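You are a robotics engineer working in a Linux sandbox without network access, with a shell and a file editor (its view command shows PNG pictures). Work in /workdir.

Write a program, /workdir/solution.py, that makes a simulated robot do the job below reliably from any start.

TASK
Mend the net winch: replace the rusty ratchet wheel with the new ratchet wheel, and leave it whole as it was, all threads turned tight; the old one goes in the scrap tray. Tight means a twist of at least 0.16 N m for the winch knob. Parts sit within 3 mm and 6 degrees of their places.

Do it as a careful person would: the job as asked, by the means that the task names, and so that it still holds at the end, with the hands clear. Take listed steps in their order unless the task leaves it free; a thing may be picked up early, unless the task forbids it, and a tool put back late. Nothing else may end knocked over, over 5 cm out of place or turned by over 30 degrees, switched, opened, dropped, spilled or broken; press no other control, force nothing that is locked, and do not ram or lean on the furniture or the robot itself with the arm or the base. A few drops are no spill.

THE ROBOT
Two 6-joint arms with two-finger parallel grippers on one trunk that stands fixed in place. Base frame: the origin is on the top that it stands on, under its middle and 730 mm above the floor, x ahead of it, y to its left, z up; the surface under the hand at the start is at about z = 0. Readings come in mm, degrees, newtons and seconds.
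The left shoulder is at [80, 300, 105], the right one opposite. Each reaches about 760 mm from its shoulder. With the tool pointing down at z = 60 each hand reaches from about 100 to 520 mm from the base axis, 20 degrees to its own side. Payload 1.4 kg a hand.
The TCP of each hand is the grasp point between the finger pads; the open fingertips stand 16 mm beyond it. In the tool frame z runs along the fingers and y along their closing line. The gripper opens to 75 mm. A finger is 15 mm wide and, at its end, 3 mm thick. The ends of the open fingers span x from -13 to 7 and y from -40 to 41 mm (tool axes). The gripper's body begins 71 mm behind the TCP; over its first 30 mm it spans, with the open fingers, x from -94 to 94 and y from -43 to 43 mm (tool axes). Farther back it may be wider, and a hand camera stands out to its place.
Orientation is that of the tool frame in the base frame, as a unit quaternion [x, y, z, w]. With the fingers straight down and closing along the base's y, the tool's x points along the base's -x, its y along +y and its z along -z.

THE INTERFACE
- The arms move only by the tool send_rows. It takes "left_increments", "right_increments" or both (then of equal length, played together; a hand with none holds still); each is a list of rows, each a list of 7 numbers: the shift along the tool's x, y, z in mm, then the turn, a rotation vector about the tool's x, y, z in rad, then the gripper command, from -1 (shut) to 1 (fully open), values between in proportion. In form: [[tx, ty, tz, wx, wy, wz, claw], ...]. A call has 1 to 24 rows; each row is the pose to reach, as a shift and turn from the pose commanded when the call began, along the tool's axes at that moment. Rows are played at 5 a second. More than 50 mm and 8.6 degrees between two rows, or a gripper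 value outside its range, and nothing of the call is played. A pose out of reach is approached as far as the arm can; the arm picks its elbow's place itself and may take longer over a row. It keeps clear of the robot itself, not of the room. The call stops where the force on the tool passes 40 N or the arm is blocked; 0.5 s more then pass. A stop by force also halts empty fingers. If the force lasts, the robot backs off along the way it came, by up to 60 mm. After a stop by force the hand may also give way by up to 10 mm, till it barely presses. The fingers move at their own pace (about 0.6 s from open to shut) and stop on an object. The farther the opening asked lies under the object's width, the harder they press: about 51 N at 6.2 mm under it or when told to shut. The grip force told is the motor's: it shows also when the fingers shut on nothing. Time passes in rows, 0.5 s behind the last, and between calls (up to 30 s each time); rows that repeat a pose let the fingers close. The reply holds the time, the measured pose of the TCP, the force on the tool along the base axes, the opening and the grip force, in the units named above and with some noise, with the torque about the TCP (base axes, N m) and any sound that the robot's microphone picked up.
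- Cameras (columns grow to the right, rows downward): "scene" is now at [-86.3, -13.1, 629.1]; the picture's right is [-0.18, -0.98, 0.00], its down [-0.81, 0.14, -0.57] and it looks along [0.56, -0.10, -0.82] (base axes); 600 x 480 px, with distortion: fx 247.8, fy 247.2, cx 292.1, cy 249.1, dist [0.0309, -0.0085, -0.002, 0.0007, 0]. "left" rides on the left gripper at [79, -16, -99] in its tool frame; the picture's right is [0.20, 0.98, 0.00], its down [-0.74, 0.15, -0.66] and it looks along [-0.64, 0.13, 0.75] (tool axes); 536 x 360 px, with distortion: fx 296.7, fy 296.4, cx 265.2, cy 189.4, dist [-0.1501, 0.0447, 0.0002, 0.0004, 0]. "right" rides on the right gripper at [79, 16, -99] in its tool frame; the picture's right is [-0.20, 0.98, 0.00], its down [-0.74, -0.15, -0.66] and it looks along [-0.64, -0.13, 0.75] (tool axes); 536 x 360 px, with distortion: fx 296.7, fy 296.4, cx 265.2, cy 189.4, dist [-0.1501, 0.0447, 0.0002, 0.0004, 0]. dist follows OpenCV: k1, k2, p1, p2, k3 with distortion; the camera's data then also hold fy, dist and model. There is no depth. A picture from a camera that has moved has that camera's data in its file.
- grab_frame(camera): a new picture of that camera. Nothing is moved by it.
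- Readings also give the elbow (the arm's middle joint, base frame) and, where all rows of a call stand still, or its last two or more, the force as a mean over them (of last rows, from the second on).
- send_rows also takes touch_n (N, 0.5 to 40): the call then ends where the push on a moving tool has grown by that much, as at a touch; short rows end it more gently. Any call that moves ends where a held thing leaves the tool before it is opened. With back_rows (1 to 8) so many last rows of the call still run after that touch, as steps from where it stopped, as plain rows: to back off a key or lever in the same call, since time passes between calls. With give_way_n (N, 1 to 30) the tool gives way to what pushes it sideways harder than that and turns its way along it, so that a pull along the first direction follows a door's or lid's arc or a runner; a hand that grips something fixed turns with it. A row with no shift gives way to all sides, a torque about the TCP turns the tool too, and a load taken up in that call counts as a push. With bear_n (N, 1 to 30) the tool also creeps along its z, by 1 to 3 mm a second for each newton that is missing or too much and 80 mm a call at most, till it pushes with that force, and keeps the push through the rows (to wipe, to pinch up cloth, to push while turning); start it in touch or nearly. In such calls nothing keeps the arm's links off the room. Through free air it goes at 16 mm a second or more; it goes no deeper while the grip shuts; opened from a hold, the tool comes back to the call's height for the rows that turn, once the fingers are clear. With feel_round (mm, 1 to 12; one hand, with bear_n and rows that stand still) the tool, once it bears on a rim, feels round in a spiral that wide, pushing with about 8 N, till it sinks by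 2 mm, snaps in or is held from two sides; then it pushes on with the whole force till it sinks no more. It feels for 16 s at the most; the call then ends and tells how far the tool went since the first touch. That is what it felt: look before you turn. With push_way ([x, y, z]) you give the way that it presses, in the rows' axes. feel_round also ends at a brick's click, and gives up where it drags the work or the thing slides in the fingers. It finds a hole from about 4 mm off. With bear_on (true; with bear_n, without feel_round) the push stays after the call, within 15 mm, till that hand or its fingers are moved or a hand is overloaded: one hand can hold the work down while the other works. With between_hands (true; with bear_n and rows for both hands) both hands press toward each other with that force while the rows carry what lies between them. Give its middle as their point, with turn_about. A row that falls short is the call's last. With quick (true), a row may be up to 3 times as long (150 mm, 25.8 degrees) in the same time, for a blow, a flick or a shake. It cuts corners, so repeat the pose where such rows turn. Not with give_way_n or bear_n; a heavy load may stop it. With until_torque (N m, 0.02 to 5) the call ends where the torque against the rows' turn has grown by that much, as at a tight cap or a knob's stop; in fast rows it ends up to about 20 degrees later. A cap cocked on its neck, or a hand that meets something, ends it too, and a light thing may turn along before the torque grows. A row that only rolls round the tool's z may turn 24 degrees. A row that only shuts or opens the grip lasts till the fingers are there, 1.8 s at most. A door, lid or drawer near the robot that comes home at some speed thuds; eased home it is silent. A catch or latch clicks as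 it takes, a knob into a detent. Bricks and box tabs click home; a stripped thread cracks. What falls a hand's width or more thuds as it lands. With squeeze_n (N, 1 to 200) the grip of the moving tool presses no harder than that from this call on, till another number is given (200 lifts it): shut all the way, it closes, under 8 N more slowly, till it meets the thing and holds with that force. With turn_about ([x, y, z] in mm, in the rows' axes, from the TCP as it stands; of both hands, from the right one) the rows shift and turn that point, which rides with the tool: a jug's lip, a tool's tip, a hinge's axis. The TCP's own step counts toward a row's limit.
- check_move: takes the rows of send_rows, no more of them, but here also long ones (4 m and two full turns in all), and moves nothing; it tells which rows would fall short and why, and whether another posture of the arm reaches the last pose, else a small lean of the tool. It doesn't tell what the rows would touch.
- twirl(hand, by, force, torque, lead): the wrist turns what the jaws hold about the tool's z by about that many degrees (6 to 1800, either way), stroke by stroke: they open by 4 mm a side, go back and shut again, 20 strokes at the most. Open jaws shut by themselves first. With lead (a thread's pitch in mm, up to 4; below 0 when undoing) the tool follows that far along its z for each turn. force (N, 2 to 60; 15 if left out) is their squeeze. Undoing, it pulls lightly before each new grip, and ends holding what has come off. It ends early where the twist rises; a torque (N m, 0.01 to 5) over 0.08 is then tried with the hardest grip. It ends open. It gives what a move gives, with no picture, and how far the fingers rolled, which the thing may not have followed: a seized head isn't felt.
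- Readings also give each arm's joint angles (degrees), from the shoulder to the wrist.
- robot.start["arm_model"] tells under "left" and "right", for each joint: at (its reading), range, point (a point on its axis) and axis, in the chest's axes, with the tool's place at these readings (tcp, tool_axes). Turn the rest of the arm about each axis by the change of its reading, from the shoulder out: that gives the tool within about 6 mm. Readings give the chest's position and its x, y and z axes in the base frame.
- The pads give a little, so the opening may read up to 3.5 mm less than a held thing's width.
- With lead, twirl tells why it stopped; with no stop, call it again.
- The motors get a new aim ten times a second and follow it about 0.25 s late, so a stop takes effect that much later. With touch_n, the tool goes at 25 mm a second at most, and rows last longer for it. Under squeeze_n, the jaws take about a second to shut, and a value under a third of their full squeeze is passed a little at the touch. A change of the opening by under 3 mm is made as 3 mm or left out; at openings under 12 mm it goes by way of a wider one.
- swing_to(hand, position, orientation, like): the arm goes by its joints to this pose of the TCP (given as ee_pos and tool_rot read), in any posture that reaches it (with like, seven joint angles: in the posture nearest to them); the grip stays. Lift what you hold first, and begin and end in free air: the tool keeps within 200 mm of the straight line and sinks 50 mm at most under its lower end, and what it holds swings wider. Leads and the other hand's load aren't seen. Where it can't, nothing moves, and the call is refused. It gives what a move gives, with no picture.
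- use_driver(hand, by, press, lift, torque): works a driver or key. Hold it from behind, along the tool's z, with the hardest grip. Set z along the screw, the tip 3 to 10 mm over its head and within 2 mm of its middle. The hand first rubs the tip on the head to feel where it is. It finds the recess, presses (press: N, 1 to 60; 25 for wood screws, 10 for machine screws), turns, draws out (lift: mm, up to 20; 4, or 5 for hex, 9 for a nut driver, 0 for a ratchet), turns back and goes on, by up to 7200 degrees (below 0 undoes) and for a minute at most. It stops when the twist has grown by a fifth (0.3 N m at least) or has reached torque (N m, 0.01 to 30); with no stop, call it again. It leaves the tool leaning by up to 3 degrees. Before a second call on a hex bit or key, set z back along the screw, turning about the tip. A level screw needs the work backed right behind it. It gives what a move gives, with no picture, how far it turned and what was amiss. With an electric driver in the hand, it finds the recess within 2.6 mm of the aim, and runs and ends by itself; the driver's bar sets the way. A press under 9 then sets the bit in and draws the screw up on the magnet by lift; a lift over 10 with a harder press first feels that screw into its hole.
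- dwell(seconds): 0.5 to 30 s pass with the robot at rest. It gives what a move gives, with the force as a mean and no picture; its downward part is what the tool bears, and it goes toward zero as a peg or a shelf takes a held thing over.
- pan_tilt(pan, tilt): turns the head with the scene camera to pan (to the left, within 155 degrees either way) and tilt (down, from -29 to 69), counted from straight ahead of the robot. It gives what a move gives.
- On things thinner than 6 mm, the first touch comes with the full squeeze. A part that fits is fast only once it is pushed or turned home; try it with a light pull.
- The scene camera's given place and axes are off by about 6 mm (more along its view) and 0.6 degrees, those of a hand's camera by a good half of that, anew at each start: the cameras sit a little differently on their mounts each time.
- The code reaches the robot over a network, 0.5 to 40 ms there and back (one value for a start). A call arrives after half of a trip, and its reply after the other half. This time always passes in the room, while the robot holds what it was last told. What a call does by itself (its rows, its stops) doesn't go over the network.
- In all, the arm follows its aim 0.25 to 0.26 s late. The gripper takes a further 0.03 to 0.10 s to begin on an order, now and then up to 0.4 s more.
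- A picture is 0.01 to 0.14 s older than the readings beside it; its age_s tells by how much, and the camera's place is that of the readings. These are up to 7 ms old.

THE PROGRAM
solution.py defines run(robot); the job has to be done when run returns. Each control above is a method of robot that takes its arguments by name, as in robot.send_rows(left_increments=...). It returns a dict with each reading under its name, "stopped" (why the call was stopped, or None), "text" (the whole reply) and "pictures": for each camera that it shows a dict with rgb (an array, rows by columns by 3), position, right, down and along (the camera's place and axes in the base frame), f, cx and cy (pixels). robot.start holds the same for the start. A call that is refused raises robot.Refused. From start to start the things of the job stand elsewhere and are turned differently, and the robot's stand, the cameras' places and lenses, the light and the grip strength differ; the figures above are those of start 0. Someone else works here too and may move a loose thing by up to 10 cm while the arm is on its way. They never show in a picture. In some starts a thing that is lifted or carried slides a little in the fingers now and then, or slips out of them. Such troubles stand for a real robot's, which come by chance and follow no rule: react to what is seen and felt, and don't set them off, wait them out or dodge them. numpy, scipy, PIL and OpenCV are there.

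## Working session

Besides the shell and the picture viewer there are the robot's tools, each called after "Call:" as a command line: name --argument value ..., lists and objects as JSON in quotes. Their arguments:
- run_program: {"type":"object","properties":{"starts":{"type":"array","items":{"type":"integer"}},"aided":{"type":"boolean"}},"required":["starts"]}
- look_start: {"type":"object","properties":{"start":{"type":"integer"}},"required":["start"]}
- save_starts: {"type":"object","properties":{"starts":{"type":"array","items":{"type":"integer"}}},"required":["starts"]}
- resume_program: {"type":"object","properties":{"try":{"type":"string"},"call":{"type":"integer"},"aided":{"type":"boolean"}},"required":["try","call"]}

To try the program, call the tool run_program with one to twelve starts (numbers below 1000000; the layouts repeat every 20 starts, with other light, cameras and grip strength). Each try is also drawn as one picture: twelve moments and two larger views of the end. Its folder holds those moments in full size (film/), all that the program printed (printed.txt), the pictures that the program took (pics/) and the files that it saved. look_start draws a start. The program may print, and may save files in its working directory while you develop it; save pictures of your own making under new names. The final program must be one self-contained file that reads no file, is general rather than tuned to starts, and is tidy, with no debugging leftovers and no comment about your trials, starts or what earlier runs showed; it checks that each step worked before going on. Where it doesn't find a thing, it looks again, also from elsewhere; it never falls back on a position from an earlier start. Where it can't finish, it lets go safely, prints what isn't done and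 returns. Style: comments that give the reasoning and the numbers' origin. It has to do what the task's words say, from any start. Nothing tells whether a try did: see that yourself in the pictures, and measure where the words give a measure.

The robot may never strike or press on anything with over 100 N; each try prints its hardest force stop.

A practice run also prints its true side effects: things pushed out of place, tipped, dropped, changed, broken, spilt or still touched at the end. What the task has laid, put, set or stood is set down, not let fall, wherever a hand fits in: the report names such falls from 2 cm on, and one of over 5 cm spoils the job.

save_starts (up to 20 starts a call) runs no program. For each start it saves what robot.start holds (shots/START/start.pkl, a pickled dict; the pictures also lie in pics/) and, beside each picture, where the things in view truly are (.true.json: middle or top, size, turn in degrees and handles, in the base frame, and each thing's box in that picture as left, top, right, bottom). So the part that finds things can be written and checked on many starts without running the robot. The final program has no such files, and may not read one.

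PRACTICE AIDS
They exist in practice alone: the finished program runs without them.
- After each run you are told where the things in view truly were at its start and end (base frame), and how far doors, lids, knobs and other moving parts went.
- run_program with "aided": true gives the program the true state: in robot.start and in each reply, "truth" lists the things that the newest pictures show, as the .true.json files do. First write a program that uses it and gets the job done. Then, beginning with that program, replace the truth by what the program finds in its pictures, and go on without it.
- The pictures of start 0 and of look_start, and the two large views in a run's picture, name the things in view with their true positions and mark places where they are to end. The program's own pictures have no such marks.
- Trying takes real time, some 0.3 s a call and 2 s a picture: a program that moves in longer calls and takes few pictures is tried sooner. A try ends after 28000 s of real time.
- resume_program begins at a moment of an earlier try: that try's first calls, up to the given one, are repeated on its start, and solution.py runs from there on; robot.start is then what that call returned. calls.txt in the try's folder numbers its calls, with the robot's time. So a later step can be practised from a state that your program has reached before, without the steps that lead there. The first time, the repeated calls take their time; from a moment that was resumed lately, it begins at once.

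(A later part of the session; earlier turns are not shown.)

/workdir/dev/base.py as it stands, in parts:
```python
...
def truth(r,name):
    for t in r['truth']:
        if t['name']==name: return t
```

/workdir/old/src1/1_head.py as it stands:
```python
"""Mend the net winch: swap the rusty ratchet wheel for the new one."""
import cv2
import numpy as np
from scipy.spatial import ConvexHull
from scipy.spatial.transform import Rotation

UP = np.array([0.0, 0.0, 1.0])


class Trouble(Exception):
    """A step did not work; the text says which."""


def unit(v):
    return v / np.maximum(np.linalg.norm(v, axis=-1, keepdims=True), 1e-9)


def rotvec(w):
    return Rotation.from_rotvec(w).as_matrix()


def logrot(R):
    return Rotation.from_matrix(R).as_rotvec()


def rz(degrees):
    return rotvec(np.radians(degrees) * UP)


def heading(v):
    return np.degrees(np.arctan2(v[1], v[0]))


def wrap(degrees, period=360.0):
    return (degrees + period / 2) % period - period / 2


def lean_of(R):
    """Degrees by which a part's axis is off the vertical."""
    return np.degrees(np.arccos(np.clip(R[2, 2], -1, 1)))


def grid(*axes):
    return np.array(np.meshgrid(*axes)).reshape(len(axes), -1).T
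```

```bash
cd /workdir; cat > dev/truth.py <<'E'
import sys,pickle
# truth.py run name... : prints the truth of those things whenever it changes
log=pickle.load(open(f'/workdir/runs/{sys.argv[1]}/log.pkl','rb')); lo,hi=int(sys.argv[2]),int(sys.argv[3]); last={}
for n,name,kw,r in log:
    out=[]
    for t in r.get('truth') or []:
        if any(k in t['name'] for k in sys.argv[4:]) and 'centre' in t:
            s=(tuple(t['centre']),t['yaw'],t['tilt']); o=last.get(t['name'])
            if o is None or max(abs(a-b) for a,b in zip(s[0],o[0]))>1.5 or abs(s[1]-o[1])>1.5 or abs(s[2]-o[2])>1.5:
                last[t['name']]=s; out.append('%s %s'%(t['name'],s))
    if out and lo<=n<=hi: print(n,name,'; '.join(out))
E
python3 dev/truth.py 017_start2 150 300 crank drum 'new r' plate; echo; python3 dev/truth.py 017_start3 155 300 crank drum 'new r' plate; echo;  python3 dev/truth.py 017_start4 150 300 crank drum 'new r' plate; echo; python3 dev/truth.py 017_start2 0 100 'new r'; grep -E "^\[(17[0-9]|18[0-9]|19[0-9]|20[0-9]) " runs/017_start2/printed.txt | grep -v "  winch (" | cut -c1-190
```

```text
151 send_rows strap drum ((340.0, 56.0, 77.0), -83.0, 0); winch crank ((344.0, 21.0, 117.0), -84.0, 0)
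202 send_rows winch crank ((343.0, 22.0, 117.0), -82.0, 0)
204 send_rows new ratchet wheel ((339.0, 57.0, 45.0), -171.0, 0); strap drum ((338.0, 57.0, 77.0), -81.0, 0)
205 send_rows winch crank ((344.0, 23.0, 117.0), -80.0, 0)
206 send_rows strap drum ((338.0, 57.0, 77.0), -79.0, 0)
208 send_rows new ratchet wheel ((339.0, 57.0, 45.0), -169.0, 0); winch crank ((345.0, 23.0, 117.0), -78.0, 0)
210 send_rows strap drum ((338.0, 57.0, 77.0), -76.0, 0); winch crank ((346.0, 23.0, 117.0), -76.0, 0)

155 send_rows strap drum ((323.0, 54.0, 149.0), -78.0, 0); winch crank ((330.0, 20.0, 188.0), -78.0, 0)
158 send_rows strap drum ((321.0, 53.0, 101.0), -78.0, 1); winch crank ((329.0, 19.0, 140.0), -78.0, 1)
161 send_rows strap drum ((321.0, 52.0, 77.0), -79.0, 0); winch crank ((329.0, 18.0, 117.0), -79.0, 0)

150 send_rows strap drum ((307.0, 75.0, 145.0), -47.0, 0); winch crank ((332.0, 50.0, 184.0), -47.0, 0)
151 send_rows strap drum ((307.0, 75.0, 100.0), -47.0, 0); winch crank ((331.0, 49.0, 139.0), -47.0, 0)
153 send_rows strap drum ((306.0, 75.0, 97.0), -47.0, 1); winch crank ((331.0, 50.0, 136.0), -47.0, 1)
154 send_rows strap drum ((307.0, 75.0, 77.0), -46.0, 1); winch crank ((331.0, 49.0, 117.0), -46.0, 1)

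0 start new ratchet wheel ((310.0, -226.0, 21.0), -132.0, 0)
85 send_rows new ratchet wheel ((338.0, -234.0, 21.0), -135.0, 0)
86 grab_frame new ratchet wheel ((355.0, -239.0, 21.0), -137.0, 0)
87 check_move new ratchet wheel ((402.0, -254.0, 21.0), -139.0, 0)
[170 239s]     . shut l tip (227.7 32.6 18.9) aim-q (0.5 0.5 0.6 -0.6 -0.3 0.6) F (-0 2 2) T (0.13 -0.04 -0.03) o 34.6 
[171 241s]    . move l tip (227.6 34.0 42.3) aim-q (0.6 -0.9 -1.4 1.0 0.8 -0.3) F (1 1 -4) T (-0.10 0.04 0.02) o 34.6 knob (225.4 37.5 34.4)/-76.1/0.4 T-est (-5.4 -10.4 -1.4)/132/1
[171 241s]    put_on Grip(left knob off 19 tilt 30)
[171 241s]     thread_on Grip(left knob off 19 tilt 30) -57.7
[171 241s]      travel left (349.8 63.6 154.9) .
[173 243s]       . travel l tip (350.3 60.9 154.1) aim-q (-0.6 -0.1 -0.9 -0.9 -0.9 -0.7) F (-3 2 -3) T (0.09 0.09 0.06) o 34.6 knob (347.1 63.5 146.2)/-57.8/0.3 T-est (-8.1 -11.5 -0.2)/132/0
[173 243s]      watch right
[173 243s]       travel right (232.6 -79.4 150.0) .
[175 246s]        . travel r tip (232.8 -77.1 150.3) aim-q (0.0 -0.6 0.6 -0.7 0.5 0.0) F (4 2 3) T (-0.03 0.06 0.05) o 74.6 
[177 246s]      LOOK l d(0.3 -0.6 0.6) r(-0.3 0.0 0.0) r d(-1.7 -0.1 -1.2) r(-0.2 0.3 0.3) knob:0.62 winch:0.59 new w:0.42 drum:0.70 crank:0.43 cpu 0.2
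[177 246s]              knob (346.8 63.2 146.9)/-57.8/0.6 T-est (-7.8 -11.1 -0.9)/132/0
[178 247s]      . move l tip (350.3 63.5 154.0) aim-q (-0.4 -1.2 0.7 -1.1 0.8 -0.7) F (4 -4 3) T (-0.01 0.11 0.03) o 34.6 knob (346.6 66.4 146.1)/-57.6/0.3 T-est (-8.6 -11.4 -0.1)/132/0
[179 248s]      . move l tip (351.6 64.6 141.5) aim-q (-0.2 -1.3 0.9 -1.3 0.8 -0.5) F (4 -4 2) T (0.01 0.13 -0.01) o 34.6 knob (347.9 67.5 133.6)/-57.5/0.3 T-est (-7.9 -11.4 -0.6)/132/0
[181 248s]      LOOK l d(0.4 -0.0 -0.2) r(-0.0 -0.1 0.0) r d(0.3 -0.1 -0.0) r(0.1 -0.1 -0.1) knob:0.58 winch:0.60 new w:0.43 drum:0.71 crank:0.44 cpu 0.1
[181 248s]              knob (348.1 67.6 133.5)/-57.5/0.6 T-est (-8.1 -11.5 -0.5)/132/0
[182 250s]      . nudge l tip (350.8 64.1 140.3) aim-q (-0.3 -1.0 0.3 -0.8 -1.0 -0.5) F (3 -3 0) T (0.05 -0.01 0.04) o 34.6 knob (346.9 67.1 132.5)/-57.7/0.4 T-est (-7.9 -10.1 -0.5)/132/0
[183 251s]      . nudge l tip (350.0 63.3 140.4) aim-q (-0.2 -1.0 0.3 -0.8 -0.7 0.6) F (3 -4 1) T (0.09 0.01 -0.02) o 34.6 knob (346.1 66.1 132.6)/-56.9/0.6 T-est (-8.2 -11.1 -0.6)/132/0
[184 252s]      . nudge l tip (350.3 63.5 140.5) aim-q (-0.2 -0.9 0.2 -0.7 -0.8 -0.8) F (2 -3 2) T (0.10 0.08 0.06) o 34.6 knob (346.4 66.4 132.7)/-57.4/0.4 T-est (-7.4 -10.4 -0.7)/132/0
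[185 252s]      . nudge l tip (350.3 63.6 140.5) aim-q (-0.1 -1.0 0.3 -0.8 -0.5 -0.7) F (2 -2 2) T (0.09 0.03 0.08) o 34.6 knob (346.4 66.5 132.7)/-57.6/0.5 T-est (-7.5 -10.5 -0.7)/133/0
[186 254s]      . move l tip (349.7 63.0 132.0) aim-q (0.2 -1.0 1.0 -1.4 0.6 -0.6) F (3 -3 3) T (0.05 0.11 0.05) o 34.6 knob (345.9 66.0 124.1)/-57.9/0.2 T-est (-6.8 -10.0 -0.1)/132/0
[186 254s]     lower left (346.8 66.4 124.0) -57.7
[187 255s]      . move l tip (350.8 63.6 131.8) aim-q (-0.3 -0.3 1.5 -1.8 -0.6 -0.5) F (2 -3 6) T (0.30 -0.13 0.10) o 34.6 knob (347.0 66.5 123.9)/-57.7/0.8 T-est (-7.9 -10.5 0.1)/132/0
[188 256s]     . relax l tip (350.0 62.9 132.1) aim-q (-0.1 -0.2 -0.2 0.2 0.1 0.1) F (-0 -0 -1) T (0.06 0.01 -0.07) o 34.6 
[188 256s]     retire right
[188 256s]      travel right (277.4 -401.4 160.0) .
[190 259s]       . travel r tip (277.8 -403.1 159.8) aim-q (-0.1 0.3 -0.7 0.7 -0.8 -0.2) F (-2 3 -3) T (-0.07 -0.01 -0.06) o 74.6 
[190 259s]     screw_on Grip(left knob off 19 tilt 30)
[191 259s]      LOOK l d(0.8 -0.2 0.2) r(-0.2 -0.2 0.2) winch:0.72 new w:0.51 drum:0.70 crank:0.50 knob:0.53 cpu 0.1
[191 259s]              knob (346.7 65.9 124.4)/-82.7/0.0 T-est (-7.7 -9.9 -0.4)/157/0
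[191 259s]      stroke Grip(left knob off 19 tilt 30) 80 -80 press=3
[192 264s]       . stroke l tip (346.2 64.4 133.0) aim-q (-0.2 0.7 -1.4 1.8 -0.5 -2.0) F (-4 1 0) T (0.18 0.28 0.10) o 34.3 
[192 264s]      stroke Grip(left knob off 19 tilt 30) 80 -80 press=3
[193 270s]       . stroke l tip (345.8 63.6 132.2) aim-q (-0.2 0.7 -1.4 1.9 -0.4 -2.3) F (-4 1 -0) T (0.17 0.34 0.11) o 34.3 
[193 270s]      stroke Grip(left knob off 19 tilt 30) 80 -80 press=3
[194 276s]       . stroke l tip (345.5 62.8 131.6) aim-q (-0.3 0.6 -1.2 1.8 -0.2 -2.3) F (-3 -0 -0) T (0.22 0.46 0.11) o 34.3 
[195 276s]      LOOK l d(-0.8 -0.5 0.5) r(0.1 0.0 0.0) winch:0.72 new w:0.54 drum:0.68 crank:0.47 knob:0.64 cpu 0.1
[195 276s]              knob (346.9 66.5 122.4)/-82.9/0.0 T-est (-7.9 -10.5 -0.4)/95/0
[195 276s]      stroke Grip(left knob off 19 tilt 30) 80 -80 press=0
[196 282s]       . stroke l tip (344.7 62.1 130.4) aim-q (-0.4 0.2 -1.0 1.5 0.1 -2.4) F (-6 0 -1) T (0.21 0.36 0.06) o 34.3 
[196 282s]      stroke Grip(left knob off 19 tilt 30) 80 -80 press=0
[197 288s]       . stroke l tip (344.7 62.0 130.5) aim-q (-0.4 0.5 -1.2 1.8 0.0 -2.8) F (-4 1 0) T (0.29 0.48 0.09) o 34.6 
[197 288s]      stroke Grip(left knob off 19 tilt 30) 80 -80 press=0
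[198 294s]       . stroke l tip (343.0 59.9 130.1) aim-q (-0.7 0.9 -1.7 2.3 0.3 -3.0) F (-4 0 -0) T (0.26 0.54 0.10) o 34.3 
[199 294s]      LOOK l d(0.1 0.1 0.1) r(-0.0 0.1 -0.1) winch:0.60 new w:0.55 drum:0.67 crank:0.47 knob:0.56 cpu 0.1
[199 294s]              knob (346.7 66.5 120.6)/-83.0/0.0 T-est (-7.7 -10.5 -0.6)/4/0
[199 294s]      stroke Grip(left knob off 19 tilt 30) 80 -80 press=0
[200 299s]       . stroke l tip (344.4 61.7 129.6) aim-q (-0.5 0.6 -1.3 1.9 0.0 -2.7) F (-5 1 1) T (0.26 0.49 0.10) o 34.6 
[200 299s]      stroke Grip(left knob off 19 tilt 30) 80 -80 press=0
[201 305s]       . stroke l tip (343.4 60.0 128.8) aim-q (-0.5 0.4 -1.1 1.7 0.7 -2.7) F (-4 0 0) T (0.23 0.49 0.10) o 33.7 
[201 305s]      stroke Grip(left knob off 19 tilt 30) 80 -80 press=0
[202 311s]       . stroke l tip (344.4 61.8 127.8) aim-q (-0.4 0.3 -0.9 1.5 0.1 -2.6) F (-4 -0 0) T (0.24 0.45 0.11) o 34.0 
[203 311s]      LOOK l d(0.1 0.3 0.0) r(-0.0 -0.2 -0.1) winch:0.58 new w:0.55 drum:0.66 crank:0.49 knob:0.52 cpu 0.1
[203 311s]              knob (346.9 66.7 118.9)/-83.0/0.0 T-est (-7.9 -10.7 -0.9)/-83/0
[203 311s]      stroke Grip(left knob off 19 tilt 30) 80 -80 press=0
[204 317s]       . stroke l tip (344.4 62.1 127.1) aim-q (-0.3 0.5 -1.4 1.9 0.2 -2.5) F (-4 0 0) T (0.18 0.40 0.08) o 34.0 
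[204 317s]      stroke Grip(left knob off 19 tilt 30) 80 -80 press=0
[205 323s]       . stroke l tip (343.9 61.2 126.5) aim-q (-0.4 0.4 -1.2 1.8 0.4 -2.5) F (-4 1 -0) T (0.15 0.47 0.08) o 34.0 
[205 323s]      stroke Grip(left knob off 19 tilt 30) 80 -80 press=0
[206 329s]       . stroke l tip (344.3 62.2 125.7) aim-q (-0.3 0.9 -1.9 2.4 0.2 -2.9) F (-4 0 0) T (0.25 0.52 0.10) o 34.3 
[207 329s]      LOOK l d(0.3 -0.1 -0.2) r(0.0 -0.2 -0.1) winch:0.56 new w:0.56 drum:0.66 crank:0.50 knob:0.57 cpu 0.1
[207 329s]              knob (346.8 66.8 117.0)/-82.9/0.0 T-est (-7.8 -10.8 0.0)/-175/0
[207 329s]      stroke Grip(left knob off 19 tilt 30) 80 -80 press=0
[208 335s]       . stroke l tip (344.8 62.1 125.0) aim-q (-0.4 0.3 -1.0 1.7 -0.1 -2.6) F (-3 0 0) T (0.29 0.49 0.09) o 34.6 
[209 335s]      LOOK l d(-0.0 0.5 -0.1) r(-0.0 -0.1 -0.1) winch:0.53 new w:0.56 drum:0.65 crank:0.50 knob:0.58 cpu 0.1
[209 335s]              knob (346.7 66.8 116.3)/-82.9/0.0 T-est (-7.7 -10.8 -0.3)/31/0
[209 335s]      stroke Grip(left knob off 19 tilt 30) 80 -50.8 press=0
```

```bash
cd /workdir && ls && wc -l src/* dev/* && cat src/1_head.py src/4_arm.py
```

```text
__pycache__
dev
old
pics
runs
shots
solution.py
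src
start0
    102 src/1_head.py
    332 src/2_vision.py
    100 src/3_shapes.py
    299 src/4_arm.py
    279 src/5_bench.py
    194 src/6_plan.py
    478 src/7_job.py
      1 dev/Df.pkl
      0 dev/Df2.pkl
     62 dev/Dw.pkl
      0 dev/__pycache__
     78 dev/base.py
      2 dev/brief.sh
      2 dev/build.sh
     22 dev/common.py
     17 dev/drawing.py
     24 dev/e1.py
     25 dev/e2.py
     25 dev/e3.py
      7 dev/first.py
     81 dev/full.py
      2 dev/go.py
     53 dev/hooks.py
     35 dev/kin.py
      4 dev/lib.py
    210 dev/looks0.pkl
     10 dev/m.py
     74 dev/mock.py
     57 dev/models.py
     13 dev/mont.py
     12 dev/r.py
     23 dev/replay.py
     10 dev/s1.py
     25 dev/s2.py
     14 dev/s3.py
     17 dev/s4.py
     24 dev/s5.py
     53 dev/shapefit.py
     16 dev/t1.py
     24 dev/t2.py
     24 dev/t3.py
     18 dev/t4.py
     17 dev/t5.py
     16 dev/t6.py
     31 dev/t7.py
     36 dev/t8.py
     30 dev/t9.py
     11 dev/truth.py
      9 dev/views4.pkl
    312 dev/vis.py
     48 dev/x1.py
     28 dev/x2.py
     74 dev/x3.py
      9 dev/y1.py
   3469 totalwc: dev/__pycache__: Is a directory
```

```bash
cd /workdir && cat src/6_plan.py
```

```text
# ---------------------------------------------------------------- choosing grips, places and ways

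FREE_AT = 124.0  # height of the knob's foot where its thread ends; above that it only rests on the shaft
CLEAR = SHAFT_TOP + 12  # a part whose foot is this high is off the shaft, for all errors of the arm


class Room:
    """The free space of one hand as things stand. Every point of a thing counts as the top of a column."""

    def __init__(self, bench, hand, ignore=(), alone=False):
        self.hand, self.board = hand, bench.board
        carried, other = bench.riding(hand.tool), bench.other(hand)
        bases = [h.kin.points[0] * [1, 1, 0] + 35 * ahead(a) + 130 * UP for h in bench.hands for a in range(0, 360, 20)]
        self.tops = np.vstack([part.cloud() for part in bench.known() if part not in (*carried, *ignore)] + bases)
        self.arm = None if alone else other.balls(other.q)
        self.load = np.zeros((0, 4))
        for part in carried:
            p, R = part.pose.world()
            foot = np.vstack([part.points[::2] * [1, 1, 0], 0 * UP]) @ R.T + p
            self.load = np.vstack([self.load, np.c_[(foot - hand.tool.p) @ hand.tool.R, np.full(len(foot), 3.0)]])

    def clearance(self, q):
        centres, radii = self.hand.balls(q, self.load)
        z = centres[:, 2]
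        gap = np.hypot(cdist(centres[:, :2], self.tops[:, :2]), np.maximum(z[:, None] - self.tops[:, 2], 0)).min(1)
        # The leaflet leans back from 30 mm behind the board. The board's height is sure, so it gets 12 mm credit.
        behind = ((centres - self.board.at()) @ self.board.pose.R)[:, 0]
        gap = np.minimum.reduce([gap, 180 + z / 4 - behind, z - BOARD_TOP + 12])
        if self.arm:
            gap = np.minimum(gap, (cdist(centres, self.arm[0]) - self.arm[1]).min(1) - 10)
        return (gap - radii).min()

    def admits(self, tip, R, gap=4.0, margin=5.0):
        """Whether a pose is in reach and that far from everything."""
        q = self.hand.solve(tip, R, margin=margin)
        return q is not None and self.clearance(q) >= gap

    def detours(self, q):
        """That posture, and others above it and drawn back from it."""
        hand = self.hand
        p, R, _ = hand.true_pose(q)
        tip, found = p + R @ TIP, [q]
        out = ahead(hand.bearing(tip))
        for up, back in ((40, 0), (90, 0), (145, 0), (15, 70), (50, 70), (110, 70), (30, 140), (-60, 90)):
            if tip[2] + up < 240 and hand.distance(tip) - back > 130:
                for lean in (0, 20) if hand.load is None else (0,):
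                    via = hand.solve(tip + up * UP - back * out, rotvec(np.radians(lean) * np.cross(out, UP)) @ R, q)
                    if via is not None:
                        found.append(via)
                        break
        return found

    def rows_between(self, a, b):
        """Rows that the step between two postures takes, at 200 mm and 38 degrees a second."""
        (p0, R0, _), (p1, R1, _) = self.hand.kin.forward(a), self.hand.kin.forward(b)
        return max(np.linalg.norm(p1 - p0) / 40, np.degrees(np.linalg.norm(logrot(R0.T @ R1))) / 7.5, np.abs(b - a).max() / 14)

    def way_to(self, goal):
        """The shortest joint path by such detours that keeps 20 mm from everything, less near its ends; or None."""
        hand, start = self.hand, self.hand.q
        ends = [(hand.kin.forward(q)[0], self.clearance(q)) for q in (start, goal)]

        def free(q):
            p = hand.kin.forward(q)[0]
            return self.clearance(q) >= min(20, *[gap - 3 + 0.1 * np.linalg.norm(p - end) for end, gap in ends])

        lasts = self.detours(goal)
        routes = [(start, a, b, goal) for a in self.detours(start) for b in lasts]
        timed = [([self.rows_between(a, b) for a, b in zip(route, route[1:])], route) for route in routes]
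        refusals = 0
        for rows, route in sorted(timed, key=lambda t: sum(t[0])):
            fine = [q for n, a, b in zip(rows, route, route[1:]) if n > 1e-6 for q in np.linspace(a, b, 2 * int(n + 1) + 1)[1:]]
            if refusals < 6 and all(map(free, fine)):
                if hand.allows(fine[1::2] or [goal]):
                    return fine[1::2] or [goal]
                refusals += 1
        return None


class Grip:
    """A way to hold a part: the hand, the tool's heading from the part's yaw, and the tool's tilt."""

    def __init__(self, hand, part, offset, tilt):
        self.hand, self.part, self.offset, self.tilt = hand, part, offset, tilt
        # From this far back the fingertips are above the part, wherever someone may have pushed it.
        self.standoff = 110 if part.place == 'loose' and part.weight > 3 else 65 if part.period else 40

    def pose(self, foot, yaw, back=0.0):
        """Fingertip place and tool axes for the part standing there, or so far back along the fingers."""
        t, R = np.radians(self.tilt), pointing(yaw + self.offset, self.tilt)
        height = self.part.low + 6.5 * np.sin(t)  # the fingertips are 13 mm wide
        return foot + height * UP + self.part.depth * np.tan(t) * ahead(yaw + self.offset) - back * R[:, 2], R

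    def natural(self, p):
        """The part's yaw at which the tool heads straight away from its shoulder."""
        return self.hand.bearing(p) - self.offset

    def yaw_on_top(self, shaft, yaw):
        """The yaw nearest to the seat's at which the arm can hold the part above the shaft, or None."""
        if self.hand.solve(*self.pose(shaft + (self.part.seat + 25) * UP, yaw), margin=5) is not None:
            for share in (0, 0.35, 0.7, 1):
                top = yaw + share * wrap(self.natural(shaft) - yaw)
                if self.hand.solve(*self.pose(shaft + (CLEAR + 8) * UP, top)) is not None:
                    return top
        return None

    def swing(self, room, shaft):
        """For the knob: how far the hand can turn it to either side of its natural yaw; 0 if under 65 degrees."""
        for half in (100, 90, 80, 72, 65):
            if all(room.admits(*self.pose(shaft + (FREE_AT + 1) * UP, self.natural(shaft) + side * half), margin=3)
                   for side in (-1, 1)):
                return half
        return 0


class Planner:
    def __init__(self, bench):
        self.bench = bench

    def at_winch(self, hand):
        """The room for work on the winch: the grips are made to pass its parts, and the other hand makes way."""
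        return Room(self.bench, hand, self.bench.riding(self.bench.plate.pose), alone=True)

    def seat_yaws(self, grip):
        """The part's yaw in its seat and above the shaft, if that grip can put it on or take it off; or None."""
        part, plate, room = grip.part, self.bench.plate, self.at_winch(grip.hand)
        shaft, natural = plate.at(), grip.natural(plate.at())
        if not part.period:
            yaws = [natural] * bool(grip.swing(room, shaft))
        elif part.place == 'winch':
            yaws = [part.yaw()]
        else:
            yaws = sorted(plate.yaw() + np.arange(0, 360, part.period), key=lambda yaw: abs(wrap(yaw - natural)))[:2]
        for yaw in yaws:
            top = grip.yaw_on_top(shaft, yaw)
            backs = 0, grip.standoff if part.place == 'winch' else 40
            if top is not None and all(room.admits(*grip.pose(shaft + part.seat * UP, yaw, back), margin=3)
                                       for back in backs):
                return yaw, top
        return None

    def grip(self, part, goal):
        """The most comfortable grip that can take the part from where it is to the winch, the tray or aside."""
        bench, foot, options = self.bench, part.at(), []
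        end = (bench.tray if goal == 'tray' else bench.plate).at()
        for hand in bench.hands:
            straight = hand.bearing(foot) - part.yaw()
            # Wheels by the flats of the hub; the drum with the crank pointing out between the fingers.
            offsets = {90: np.arange(0, 360, 90), 360: np.arange(-36, 37, 12), 0: straight + np.arange(-90, 91, 30)}
            for offset in offsets[part.period]:
                for rank, tilt in enumerate(part.tilts):
                    cost = abs(wrap(offset - straight)) / 40 + rank / 2 + (hand.distance(foot) + hand.distance(end)) / 100
                    if abs(wrap(offset - straight)) < 115:
                        options.append((cost + (part.period == 360 and abs(offset) > 30), Grip(hand, part, offset, tilt)))
        for _, grip in sorted(options, key=lambda option: option[0]):
            hand = grip.hand
            if 'winch' in (part.place, goal) and self.seat_yaws(grip) is None:
                continue
            if goal == 'tray' and hand.solve(*grip.pose(end + 60 * UP, grip.natural(end))) is None:
                continue
            if part.place == 'winch':
                return grip
            room = Room(bench, hand, bench.riding(part.pose), alone=True)
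            poses = [grip.pose(foot, part.yaw(), back) for back in np.linspace(grip.standoff, 0, 3)]
            if all(room.admits(*pose) for pose in poses) and hand.allows([hand.solve(*pose) for pose in poses]):
                return grip
        raise Trouble(f'no hand can take the {part.name} where it is')

    def stand_at(self, grip, places):
        """The first of the places, with a yaw, at which the hand can set its load down and let go."""
        hand, room, empty = grip.hand, Room(self.bench, grip.hand, alone=True), Room(self.bench, grip.hand, alone=True)
        empty.load = empty.load[:0]
        for p in places:
            for turn in (0, -25, 25, -50, 50):
                yaw = grip.natural(p) + turn
                tip, R = hand.carrying_to(p, yaw)
                if all(room.admits(tip + away, R, gap=7) for away in (0, 45 * UP)) and empty.admits(tip - 60 * R[:, 2], R, gap=10):
                    return p, yaw
        raise Trouble(f'there is no room to set the {grip.part.name} down')

    def free_places(self, grip):
        """Places on the board for a part, best first: far from all else, and out of the hands' ways to the winch."""
        bench, shaft = self.bench, self.bench.plate.at()
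        places = square(320, 20) @ bench.board.pose.R.T + bench.board.at() + BOARD_TOP * UP
        places = places[bench.inset(places) > grip.part.radius + 12]
        gap = cdist(places[:, :2], Room(bench, grip.hand).tops[:, :2]).min(1) - grip.part.radius
        lanes = np.vstack([np.linspace(hand.kin.points[0], p, 25) for hand in bench.hands for p in (shaft, bench.tray.at())
                           if p is shaft or hand.side == 'left'])
        lane = cdist(places[:, :2], lanes[:, :2]).min(1)
        cost = (apart(places, shaft) + 2 * np.abs(grip.hand.distance(places) - 350)
                + 4 * np.maximum(90 - gap, 0) + 4 * np.maximum(140 - lane, 0))
        if grip.part is bench.knob:
            cost += 3 * np.maximum(places[:, 1] - shaft[1], 0)  # the left side is kept for the drum
        return [places[k] for k in np.argsort(cost) if gap[k] > 30 and not bench.in_tray(places[k])][:40]
```

```bash
cd /workdir && cat src/7_job.py
```

```text
# ---------------------------------------------------------------- the job

PITCH = 1.5  # of the knob's thread, from how the knob rises in the pictures
TIGHT = 0.3  # N m to aim for: about what the knob takes to undo, and safely over the 0.16 asked


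class Job:
    def __init__(self, robot):
        self.bench = Bench(robot)
        self.planner, self.grip = Planner(self.bench), None

    # ------------------------------------------------------------ getting about

    def travel(self, hand, tip, R):
        goal = hand.solve(tip, R, margin=1)
        for _ in range(3):
            path = None if goal is None else Room(self.bench, hand).way_to(goal)
            if path is None:
                raise Trouble(f'the {hand.side} hand has no free way to {np.round(tip)}')
            arrived = hand.follow(path)
            hand.check_hold()
            if arrived:
                return
        raise Trouble(f'the {hand.side} hand keeps being stopped on its way')

    def retire(self, hand):
        """Draw a hand back and outward, where it is out of the other's way and hides little of the board."""
        yaw = -25 * hand.mirror
        tip = hand.kin.points[0] * [1, 1, 0] + 240 * ahead(yaw) + 160 * UP
        if np.linalg.norm(hand.tip() - tip) > 40:
            self.travel(hand, tip, pointing(yaw, 15))

    def watch(self, hand, p=None, distance=150):
        """Bring an empty hand to where its camera sees a point (the shaft) from the side, across the other's view."""
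        p, other = self.bench.plate.at() if p is None else p, self.bench.other(hand)
        room, bearing, options = Room(self.bench, hand), hand.bearing(p), []
        across = heading(other.tool.R[:, 1]) if other.load else bearing
        for turn in (0, -20, 20, -40, 40, -60, 60):
            for further in (0, 35, 70):
                cost = abs(turn) + further + max(abs(wrap(bearing + turn - across, 180)) - 35, 0) * 2
                options.append((cost, bearing + turn, distance + further))
        for _, yaw, back in sorted(options):
            tip, R = p * [1, 1, 0] - back * ahead(yaw) + 150 * UP, pointing(yaw, 25)
            if hand.distance(tip) > 140 and room.admits(tip, R, gap=25):
                self.travel(hand, tip, R)
                return True
        return False

    def get_bearings(self, hand):
        """Before a hand first comes near anything, it learns from the winch how its readings err."""
        for attempt in range(4):
            if hand.looks or self.watch(hand, distance=150 + 20 * attempt) and self.bench.plate in self.bench.look(hand):
                return
            self.find(self.bench.plate)
        raise Trouble(f'the {hand.side} hand does not see the winch')

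    def find(self, part, not_at=()):
        """Look for a loose part all over the bench: from above with the arms drawn back, then from the hands."""
        bench, last = self.bench, part.at()
        for hand in bench.hands:
            self.retire(hand)
        if bench.spot(bench.overview(), part, not_at):
            return
        for p in [last, *(bench.board.at() + bench.board.pose.R @ [x, y, 0] for y in (-220, 0, 220) for x in (-70, 70))]:
            hand = min((hand for hand in bench.hands if hand.load is None), key=lambda hand: hand.distance(p))
            self.retire(bench.other(hand))
            bench.stand(part, p, part.yaw())
            if self.watch(hand, p, 90) and part in bench.look(hand, seek=part):
                return
        part.place = None
        raise Trouble(f'the {part.name} is nowhere to be seen')

    # ------------------------------------------------------------ taking and setting down

    def approach(self, part, goal):
        """Bring a hand close before a part, choosing the grip anew till a look from there bears it out."""
        bench, not_at = self.bench, []
        for _ in range(8):
            if part.place is None:
                self.find(part, not_at)
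            grip = self.planner.grip(part, goal)
            hand, p, yaw = grip.hand, part.at(), part.yaw()
            self.retire(bench.other(hand))
            self.get_bearings(hand)
            self.travel(hand, *grip.pose(p, yaw, grip.standoff))
            if part not in bench.look(hand, seek=part):
                if part.place == 'winch':
                    raise Slipped(f'the {part.name} is not to be seen on the winch')
                not_at, part.place = [*not_at, p], None
            elif apart(part.at(), p) < 20 and abs(wrap(part.yaw() - yaw)) < 10:
                return grip
        raise Trouble(f'the {part.name} cannot be approached')

    def take(self, part, goal):
        """Grip a part where it stands; returns the grip once the fingers' opening shows that they hold it."""
        for _ in range(4):
            grip = self.approach(part, goal)
            hand, p, yaw = grip.hand, part.at(), part.yaw()
            hand.move(grip.pose(p, yaw, back=35 if part.period else 20), pace=18)
            if part in self.bench.look(hand, seek=part) and apart(part.at(), p) < 8 and abs(wrap(part.yaw() - yaw)) < 10:
                tip, R = grip.pose(part.at(), part.yaw())
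                hand.move((tip, R), pace=12)
                for _ in range(3):
                    if np.linalg.norm(hand.tip() - tip) > 1.6:
                        hand.nudge(tip, R)
                hand.shut()
                if abs(hand.opening - part.width) < 3:
                    return grip
            self.let_go(hand)
        raise Trouble(f'the fingers do not get hold of the {part.name}')

    def hold(self, grip, yaw):
        """Note that the part now goes with the hand: the pads have centred it and squared it up."""
        hand, part = grip.hand, grip.part
        part.pose.ride_on(hand.tool)
        part.pose.R = grip.pose(part.at(), yaw)[1].T @ rz(yaw)
        part.pose.p[1], part.place, hand.load, self.grip = 0, 'hand', part, grip

    def let_go(self, hand):
        """Open the fingers without letting the arm spring, and draw them back."""
        part, hand.load = hand.load, None
        if part:
            part.pose.ride_on(None)
            part.place = 'loose'
        hand.relax(claw=1.0)
        tip, R = hand.tip(), hand.tool.R
        for back in (60, 45, 30, 20, 12):
            if hand.solve(tip - back * R[:, 2], R, hand.q, margin=0.5) is not None:
                hand.move((tip - back * R[:, 2], R), pace=20)
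                return

    def lower(self, hand, p, yaw):
        """Lower the load till its foot rests at about p; aiming 8 mm deeper presses with some 3 N. Returns its height."""
        for deeper in (8, 16):
            hand.move(hand.carrying_to(p - deeper * UP, yaw), pace=7, free=False)
            hand.check_hold()
            if hand.load.at()[2] > p[2] - deeper + 4:
                break
        return hand.load.at()[2]

    def set_down(self, grip, goal):
        """Carry the load to the tray or to a free place on the board, and stand it there."""
        bench, hand, part = self.bench, grip.hand, grip.part
        for _ in range(5):
            if goal == 'tray':
                places, before = [bench.tray.at() + TRAY_FLOOR * UP], bench.tray.at()
            else:
                places = self.planner.free_places(grip)
            p, yaw = self.planner.stand_at(grip, places)
            self.travel(hand, *hand.carrying_to(p + (45 if goal == 'tray' else 20) * UP, yaw))
            if goal != 'tray':
                break
            if bench.tray not in bench.look(hand, seek=bench.tray):
                self.find(bench.tray)
            elif apart(bench.tray.at(), before) < 30:
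                p = bench.tray.at() + TRAY_FLOOR * UP
                hand.move(hand.carrying_to(p + 32 * UP, yaw))
                break
        else:
            raise Trouble('the tray cannot be approached')
        self.lower(hand, p, yaw)
        p = part.at()
        self.let_go(hand)
        bench.stand(part, p, yaw)
        if part not in bench.look(hand, seek=part):
            raise Slipped(f'the {part.name} does not stand where it was put')

    # ------------------------------------------------------------ off the shaft and onto it

    def draw_off(self, grip, yaw, top):
        """Slide the held part up the shaft, and go on only when the picture shows it clear of it."""
        hand, part, shaft = grip.hand, grip.part, self.bench.plate.at()
        z = part.at()[2]
        stops = [(z + 25, yaw), (z + 70, top), (CLEAR, top)] if abs(top - yaw) > 1 else [(CLEAR, top)]
        hand.move(*[hand.carrying_to(shaft + z * UP, yaw) for z, yaw in stops], pace=12, free=False)
        for _ in range(4):
            hand.check_hold()
            if part not in self.bench.look(hand):
                raise Trouble(f'the {part.name} is not to be seen in the hand')
            if part.at()[2] - part.radius * np.sin(np.radians(lean_of(part.pose.world()[1]))) > SHAFT_TOP + 6:
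                return
            hand.move(hand.carrying_to(self.bench.plate.at() + (2 * CLEAR - part.at()[2]) * UP, top), pace=8, free=False)
        raise Trouble(f'the {part.name} does not come off the shaft')

    def off_centre(self, part):
        """Level step from the mouth of a held part's bore to the shaft's axis."""
        p, R = part.pose.world()
        return (self.bench.plate.at() - p - part.bore * R[:, 2]) * [1, 1, 0]

    def thread_on(self, grip, yaw):
        """Bring the held part's bore over the shaft by sight, and feel it in."""
        bench, hand, part = self.bench, grip.hand, grip.part
        touch = SHAFT_TOP - part.bore

        def pose(z, aside=0.0):
            return hand.carrying_to(bench.plate.at() + z * UP + aside, yaw)

        def look():
            hand.check_hold()
            if not {bench.plate, part} <= bench.look(*eyes):
                raise Trouble(f'the {part.name} and the shaft are not both to be seen')

        self.travel(hand, *pose(CLEAR + 4))
        other = bench.other(hand)
        eyes = (hand, other) if self.watch(other) else (hand,)
        look()
        for attempt in range(6):
            if np.linalg.norm(self.off_centre(part)) > 3:
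                hand.move(pose(max(part.at()[2], touch + 5)), pace=8)
            hand.move(pose(touch + 3), pace=5)
            look()
            for _ in range(4):
                if np.linalg.norm(self.off_centre(part)) > 0.35:
                    hand.nudge(*pose(min(part.at()[2], touch + 3)), part.pose.p + part.bore * part.pose.R[:, 2], 0.4)
            hand.move(pose(touch - 1), pose(touch - 8), pace=3, free=False)
            if part.at()[2] > touch - 3:
                # It rests on the shaft's top: rub round in a widening spiral.
                look()
                turns = np.linspace(0, 3, 37)
                spiral = [pose(touch - 8, (0.3 + 0.8 * t) * ahead(360 * t)) for t in turns]
                for first in range(0, 36, 12):
                    if part.at()[2] > touch - 3:
                        hand.move(*spiral[first:first + 13], free=False)
            hand.check_hold()
            if part.at()[2] < touch - 3:
                return
            hand.move(pose(touch + 6), free=False)
        raise Trouble(f'the {part.name} does not go on the shaft')

    def slide_home(self, grip, yaw, top):
        """Run a wheel or the drum down the shaft to its seat."""
        bench, hand, part = self.bench, grip.hand, grip.part
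        stops = [(part.seat + 70, top), (part.seat + 20, yaw)]
        hand.move(*[hand.carrying_to(bench.plate.at() + z * UP, yaw) for z, yaw in stops], pace=12, free=False)
        hand.check_hold()
        bench.look(hand)
        fitting = yaw + wrap(bench.new.yaw() - yaw, 90) if part is bench.drum else yaw
        # The drum's square socket has 3 degrees of play on the hub; off by more, it stops 15 mm short.
        seat = bench.plate.at() + part.seat * UP
        for turn in (0, 3, -3, 6, -6, 10, -10):
            hand.move(hand.carrying_to(seat + 19 * UP, fitting + turn), free=False)
            if self.lower(hand, seat, fitting + turn) < part.seat + 4:
                break
        else:
            raise Trouble(f'the {part.name} does not go down to its seat')
        if abs(wrap(part.yaw() - yaw)) > 2:
            hand.move(hand.carrying_to(seat - 2 * UP, yaw), pace=8, free=False)
        yaw = part.yaw()
        self.let_go(hand)
        bench.seat(part, yaw - bench.plate.yaw())
        if part not in bench.look(hand):
            raise Slipped(f'the {part.name} is not to be seen in its seat')
        if abs(wrap((bench.crank if part is bench.drum else part).yaw() - bench.plate.yaw(), part.period)) > 4:
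            raise Trouble(f'the {part.name} sits askew')

    # ------------------------------------------------------------ the knob

    def turning(self, grip, start, end, z, rise=0.0, step=15.0):
        """Joint path that turns the fingers about the shaft, between yaws counted from the natural one."""
        hand, shaft, path = grip.hand, self.bench.plate.at(), [grip.hand.q]
        for share in np.linspace(0, 1, int(abs(end - start) / step) + 2):
            pose = grip.pose(shaft + (z + share * rise) * UP, grip.natural(shaft) + start + share * (end - start))
            path.append(hand.solve(*pose, path[-1] if share else None, margin=0))
            if path[-1] is None:
                raise Trouble(f'the {hand.side} hand cannot turn the knob')
        return path[2:]

    def fingers_yaw(self, grip):
        return wrap(heading(grip.hand.tool.R[:, 1]) - 90 - grip.hand.bearing(self.bench.plate.at()))

    def regrip(self, grip, yaw):
        """Rows that open the fingers, swing them round the knob to that yaw, and shut them."""
        hand, wide = grip.hand, claw_for(58)
        aims = hand.lead(self.turning(grip, self.fingers_yaw(grip), yaw, self.bench.knob.at()[2] + 0.5, step=20))
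        return [hand.aim, *aims, aims[-1], aims[-1]], [wide] * (len(aims) + 2) + [claw_for(self.bench.knob.width - 7)]

    def stroke(self, grip, start, end, press=0.0):
        """Take a new grip on the knob at one yaw and turn it briskly to the other."""
        hand, knob = grip.hand, self.bench.knob
        aims, claws = self.regrip(grip, start)
        z = knob.at()[2]
        rise = min(PITCH * (end - start) / 360, max(FREE_AT - z, 0))
        path = self.turning(grip, start, end, z, rise)
        turn = hand.lead(path, -press * UP, aims[-1]) + hand.lead(path[-1:], 0 * UP, path[-1])
        hand.send(aims + turn, claws + claws[-1:] * len(turn), quick=True)
        self.check_knob(hand)
        knob.pose.p = knob.pose.p + rise * UP

    def check_knob(self, hand):
        if abs(hand.opening - self.bench.knob.width) > 3:
            raise Slipped('the knob is not between the fingers')

    def knob_height(self, hand):
        if self.bench.knob not in self.bench.look(hand):
            raise Slipped('the knob is not to be seen on the shaft')
        return self.bench.knob.at()[2]

    def unscrew(self, grip):
        """Undo the knob till a light pull lifts it."""
        bench, hand, knob = self.bench, grip.hand, grip.part
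        half = grip.swing(self.planner.at_winch(hand), bench.plate.at())
        hand.follow(self.turning(grip, self.fingers_yaw(grip), 45, knob.at()[2], step=6), free=False)
        for count in range(1, 30):
            # The last stroke ends at the natural yaw, where the arm has the height to lift the knob.
            last = (FREE_AT - knob.at()[2]) * 360 / PITCH < half
            self.stroke(grip, -half, 0 if last else half)
            if count % 4 == 0:
                self.knob_height(hand)
            if last:
                # A pull of 4 N lifts a free knob by 9 mm and a held one by under 1 mm.
                tip, R = hand.tip(), hand.tool.R
                hand.move((tip + 10 * UP, R), pace=6, free=False)
                if hand.tip()[2] > tip[2] + 5:
                    knob.pose.p = knob.pose.p + (hand.tip()[2] - tip[2]) * UP
                    return
                hand.move((tip, R), free=False)
        raise Trouble('the knob does not come off its thread')

    def screw_on(self, grip):
        """Run the knob down its thread briskly to within a turn of the crank, then slowly till it is tight."""
        bench, hand, knob = self.bench, grip.hand, grip.part
        half = grip.swing(self.planner.at_winch(hand), bench.plate.at())
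        z = self.knob_height(hand)
        for count in range(1, 30):
            spare = (z - knob.seat - 0.8) * 360 / PITCH
            if spare < 60:
                break
            self.stroke(grip, half, half - min(2 * half, spare), press=3 * (z > FREE_AT - 1.5))
            z = knob.at()[2]
            if count % 3 == 0 or z < knob.seat + 2:
                z = self.knob_height(hand)
        else:
            raise Trouble('the knob does not take the thread')
        self.tighten(grip, half)
        self.let_go(hand)
        if self.knob_height(hand) > knob.seat + 1.5:
            raise Trouble('the knob jams before it is down')

    def tighten(self, grip, half):
        """Turn the knob on in steps, ever smaller as its twist rises: by 0.013 N m a degree once it bears."""
        hand, knob, twists, rise = grip.hand, grip.part, [], 0.1
        for _ in range(8):
            hand.send(*self.regrip(grip, half), quick=True)
            yaw = half
            while yaw > 5 - half:
                step = min(14 if rise < 0.07 else 6 if rise < 0.15 else 2.5, yaw + half)
                hand.follow(self.turning(grip, yaw, yaw - step, knob.at()[2], step=7.5), free=False)
                self.check_knob(hand)
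                # What the wrist shows while the knob runs free is its own friction.
                twists.append(hand.torque[2])
                yaw, rise = yaw - step, twists[-1] - min(np.median(twists), 0.2)
                if rise > TIGHT:
                    return
        raise Trouble('the knob does not get tight')

    # ------------------------------------------------------------ the whole job

    def take_off(self, grip):
        """Bring a part that the hand has gripped on the winch up and clear of the shaft."""
        part, shaft = grip.part, self.bench.plate.at()
        if part is self.bench.knob:
            self.unscrew(grip)
        yaw = part.yaw() if part.period else grip.natural(shaft)
        top = grip.yaw_on_top(shaft, yaw)
        self.hold(grip, yaw)
        self.draw_off(grip, yaw, grip.natural(shaft) if top is None else top)

    def put_on(self, grip):
        """Fit the part that the hand holds to the winch."""
        bench, hand, part = self.bench, grip.hand, grip.part
        yaws = self.planner.seat_yaws(grip)
        if yaws is None:
            raise Trouble(f'the {part.name} cannot be brought to the shaft in this grip')
        self.thread_on(grip, yaws[1])
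        if part is bench.knob:
            z = self.lower(hand, bench.plate.at() + FREE_AT * UP, yaws[1])
            hand.load = None
            bench.seat(part, z=z)
            hand.relax()
            self.retire(bench.other(hand))
            self.screw_on(grip)
        else:
            self.slide_home(grip, *yaws)

    def carry(self, part, goal):
        """Take a part from where it is to the winch, to the tray, or aside."""
        grip = self.take(part, goal)
        if part.place == 'loose':
            yaw = part.yaw()
            self.hold(grip, yaw)
            grip.hand.move(grip.hand.carrying_to(part.at() + 25 * UP, yaw), pace=12)
            grip.hand.check_hold()
        elif goal != 'winch':
            self.take_off(grip)
        elif part is self.bench.knob:
            return self.screw_on(grip)
        else:
            yaw = part.yaw() + wrap(self.bench.plate.yaw() - part.yaw(), part.period)
            self.hold(grip, part.yaw())
            return self.slide_home(grip, yaw, yaw)
        return self.put_on(grip) if goal == 'winch' else self.set_down(grip, goal)

    def free_hands(self):
        """Set down what a hand still holds, on the shaft if it is threaded on it, and draw back."""
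        for hand in self.bench.hands:
            part, shaft = hand.load, self.bench.plate.at()
            try:
                hand.check_hold()
                if part and apart(part.at(), shaft) < 5 and part.at()[2] + part.bore < SHAFT_TOP - 3:
                    self.lower(hand, shaft + part.seat * UP, part.yaw())
                elif part:
                    if apart(part.at(), shaft) < 50:
                        hand.move(hand.carrying_to(part.at() * [1, 1, 0] + (CLEAR + 4) * UP, part.yaw()), free=False)
                    self.set_down(self.grip, 'aside')
            except Slipped:
                pass
            if hand.claw < 1:
                self.let_go(hand)

    def locate(self, part):
        """After a mishap: see whether the part is on the shaft, or else where it stands."""
        bench, last = self.bench, part.at()
        hand = min(bench.hands, key=lambda hand: hand.distance(last))
        self.retire(bench.other(hand))
        if apart(last, bench.plate.at()) < 30 and self.watch(hand) and bench.on_shaft(hand, part):
            return
        not_at = []
        for _ in range(3):
            if part.place:
                bench.stand(part, part.at(), part.yaw())
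                if self.watch(hand, part.at(), 90) and part in bench.look(hand, seek=part):
                    return
                not_at.append(part.at())
            self.find(part, not_at)
        raise Trouble(f'the {part.name} does not stand upright anywhere')

    def achieve(self, part, goal):
        """One step of the job, begun anew from where the part is after a slip or any other trouble."""
        for attempts_left in range(5, -1, -1):
            try:
                return self.carry(part, goal)
            except Trouble as trouble:
                if not attempts_left:
                    raise
                print(f'Trying again: {trouble}')
            self.free_hands()
            self.locate(part)
            if part.place == 'loose' and (goal == 'aside' or goal == 'tray' and self.bench.in_tray(part.at())):
                return None

    def work(self, to_do):
        bench = self.bench
        bench.survey()
        for part, goal in ((bench.knob, 'aside'), (bench.drum, 'aside'), (bench.old, 'tray'),
                           (bench.new, 'winch'), (bench.drum, 'winch'), (bench.knob, 'winch')):
            self.achieve(part, goal)
            to_do.pop(0)
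        self.locate(bench.old)
        if not bench.in_tray(bench.old.at()):
            self.achieve(bench.old, 'tray')
        to_do.pop(0)


def run(robot):
    job = Job(robot)
    to_do = ['take the knob off', 'take the drum and crank off', 'put the rusty wheel in the tray',
             'fit the new wheel', 'put the drum and crank back', 'screw the knob on tight', 'check the tray']
    try:
        job.work(to_do)
    except (Trouble, robot.Refused) as trouble:
        print(f'Stopped: {trouble}')
    try:
        job.free_hands()
        for hand in job.bench.hands:
            job.retire(hand)
    except (Trouble, robot.Refused) as trouble:
        print(f'The hands are not clear: {trouble}')
    print('Not done: ' + ', '.join(to_do) if to_do else 'The winch is mended.')
```

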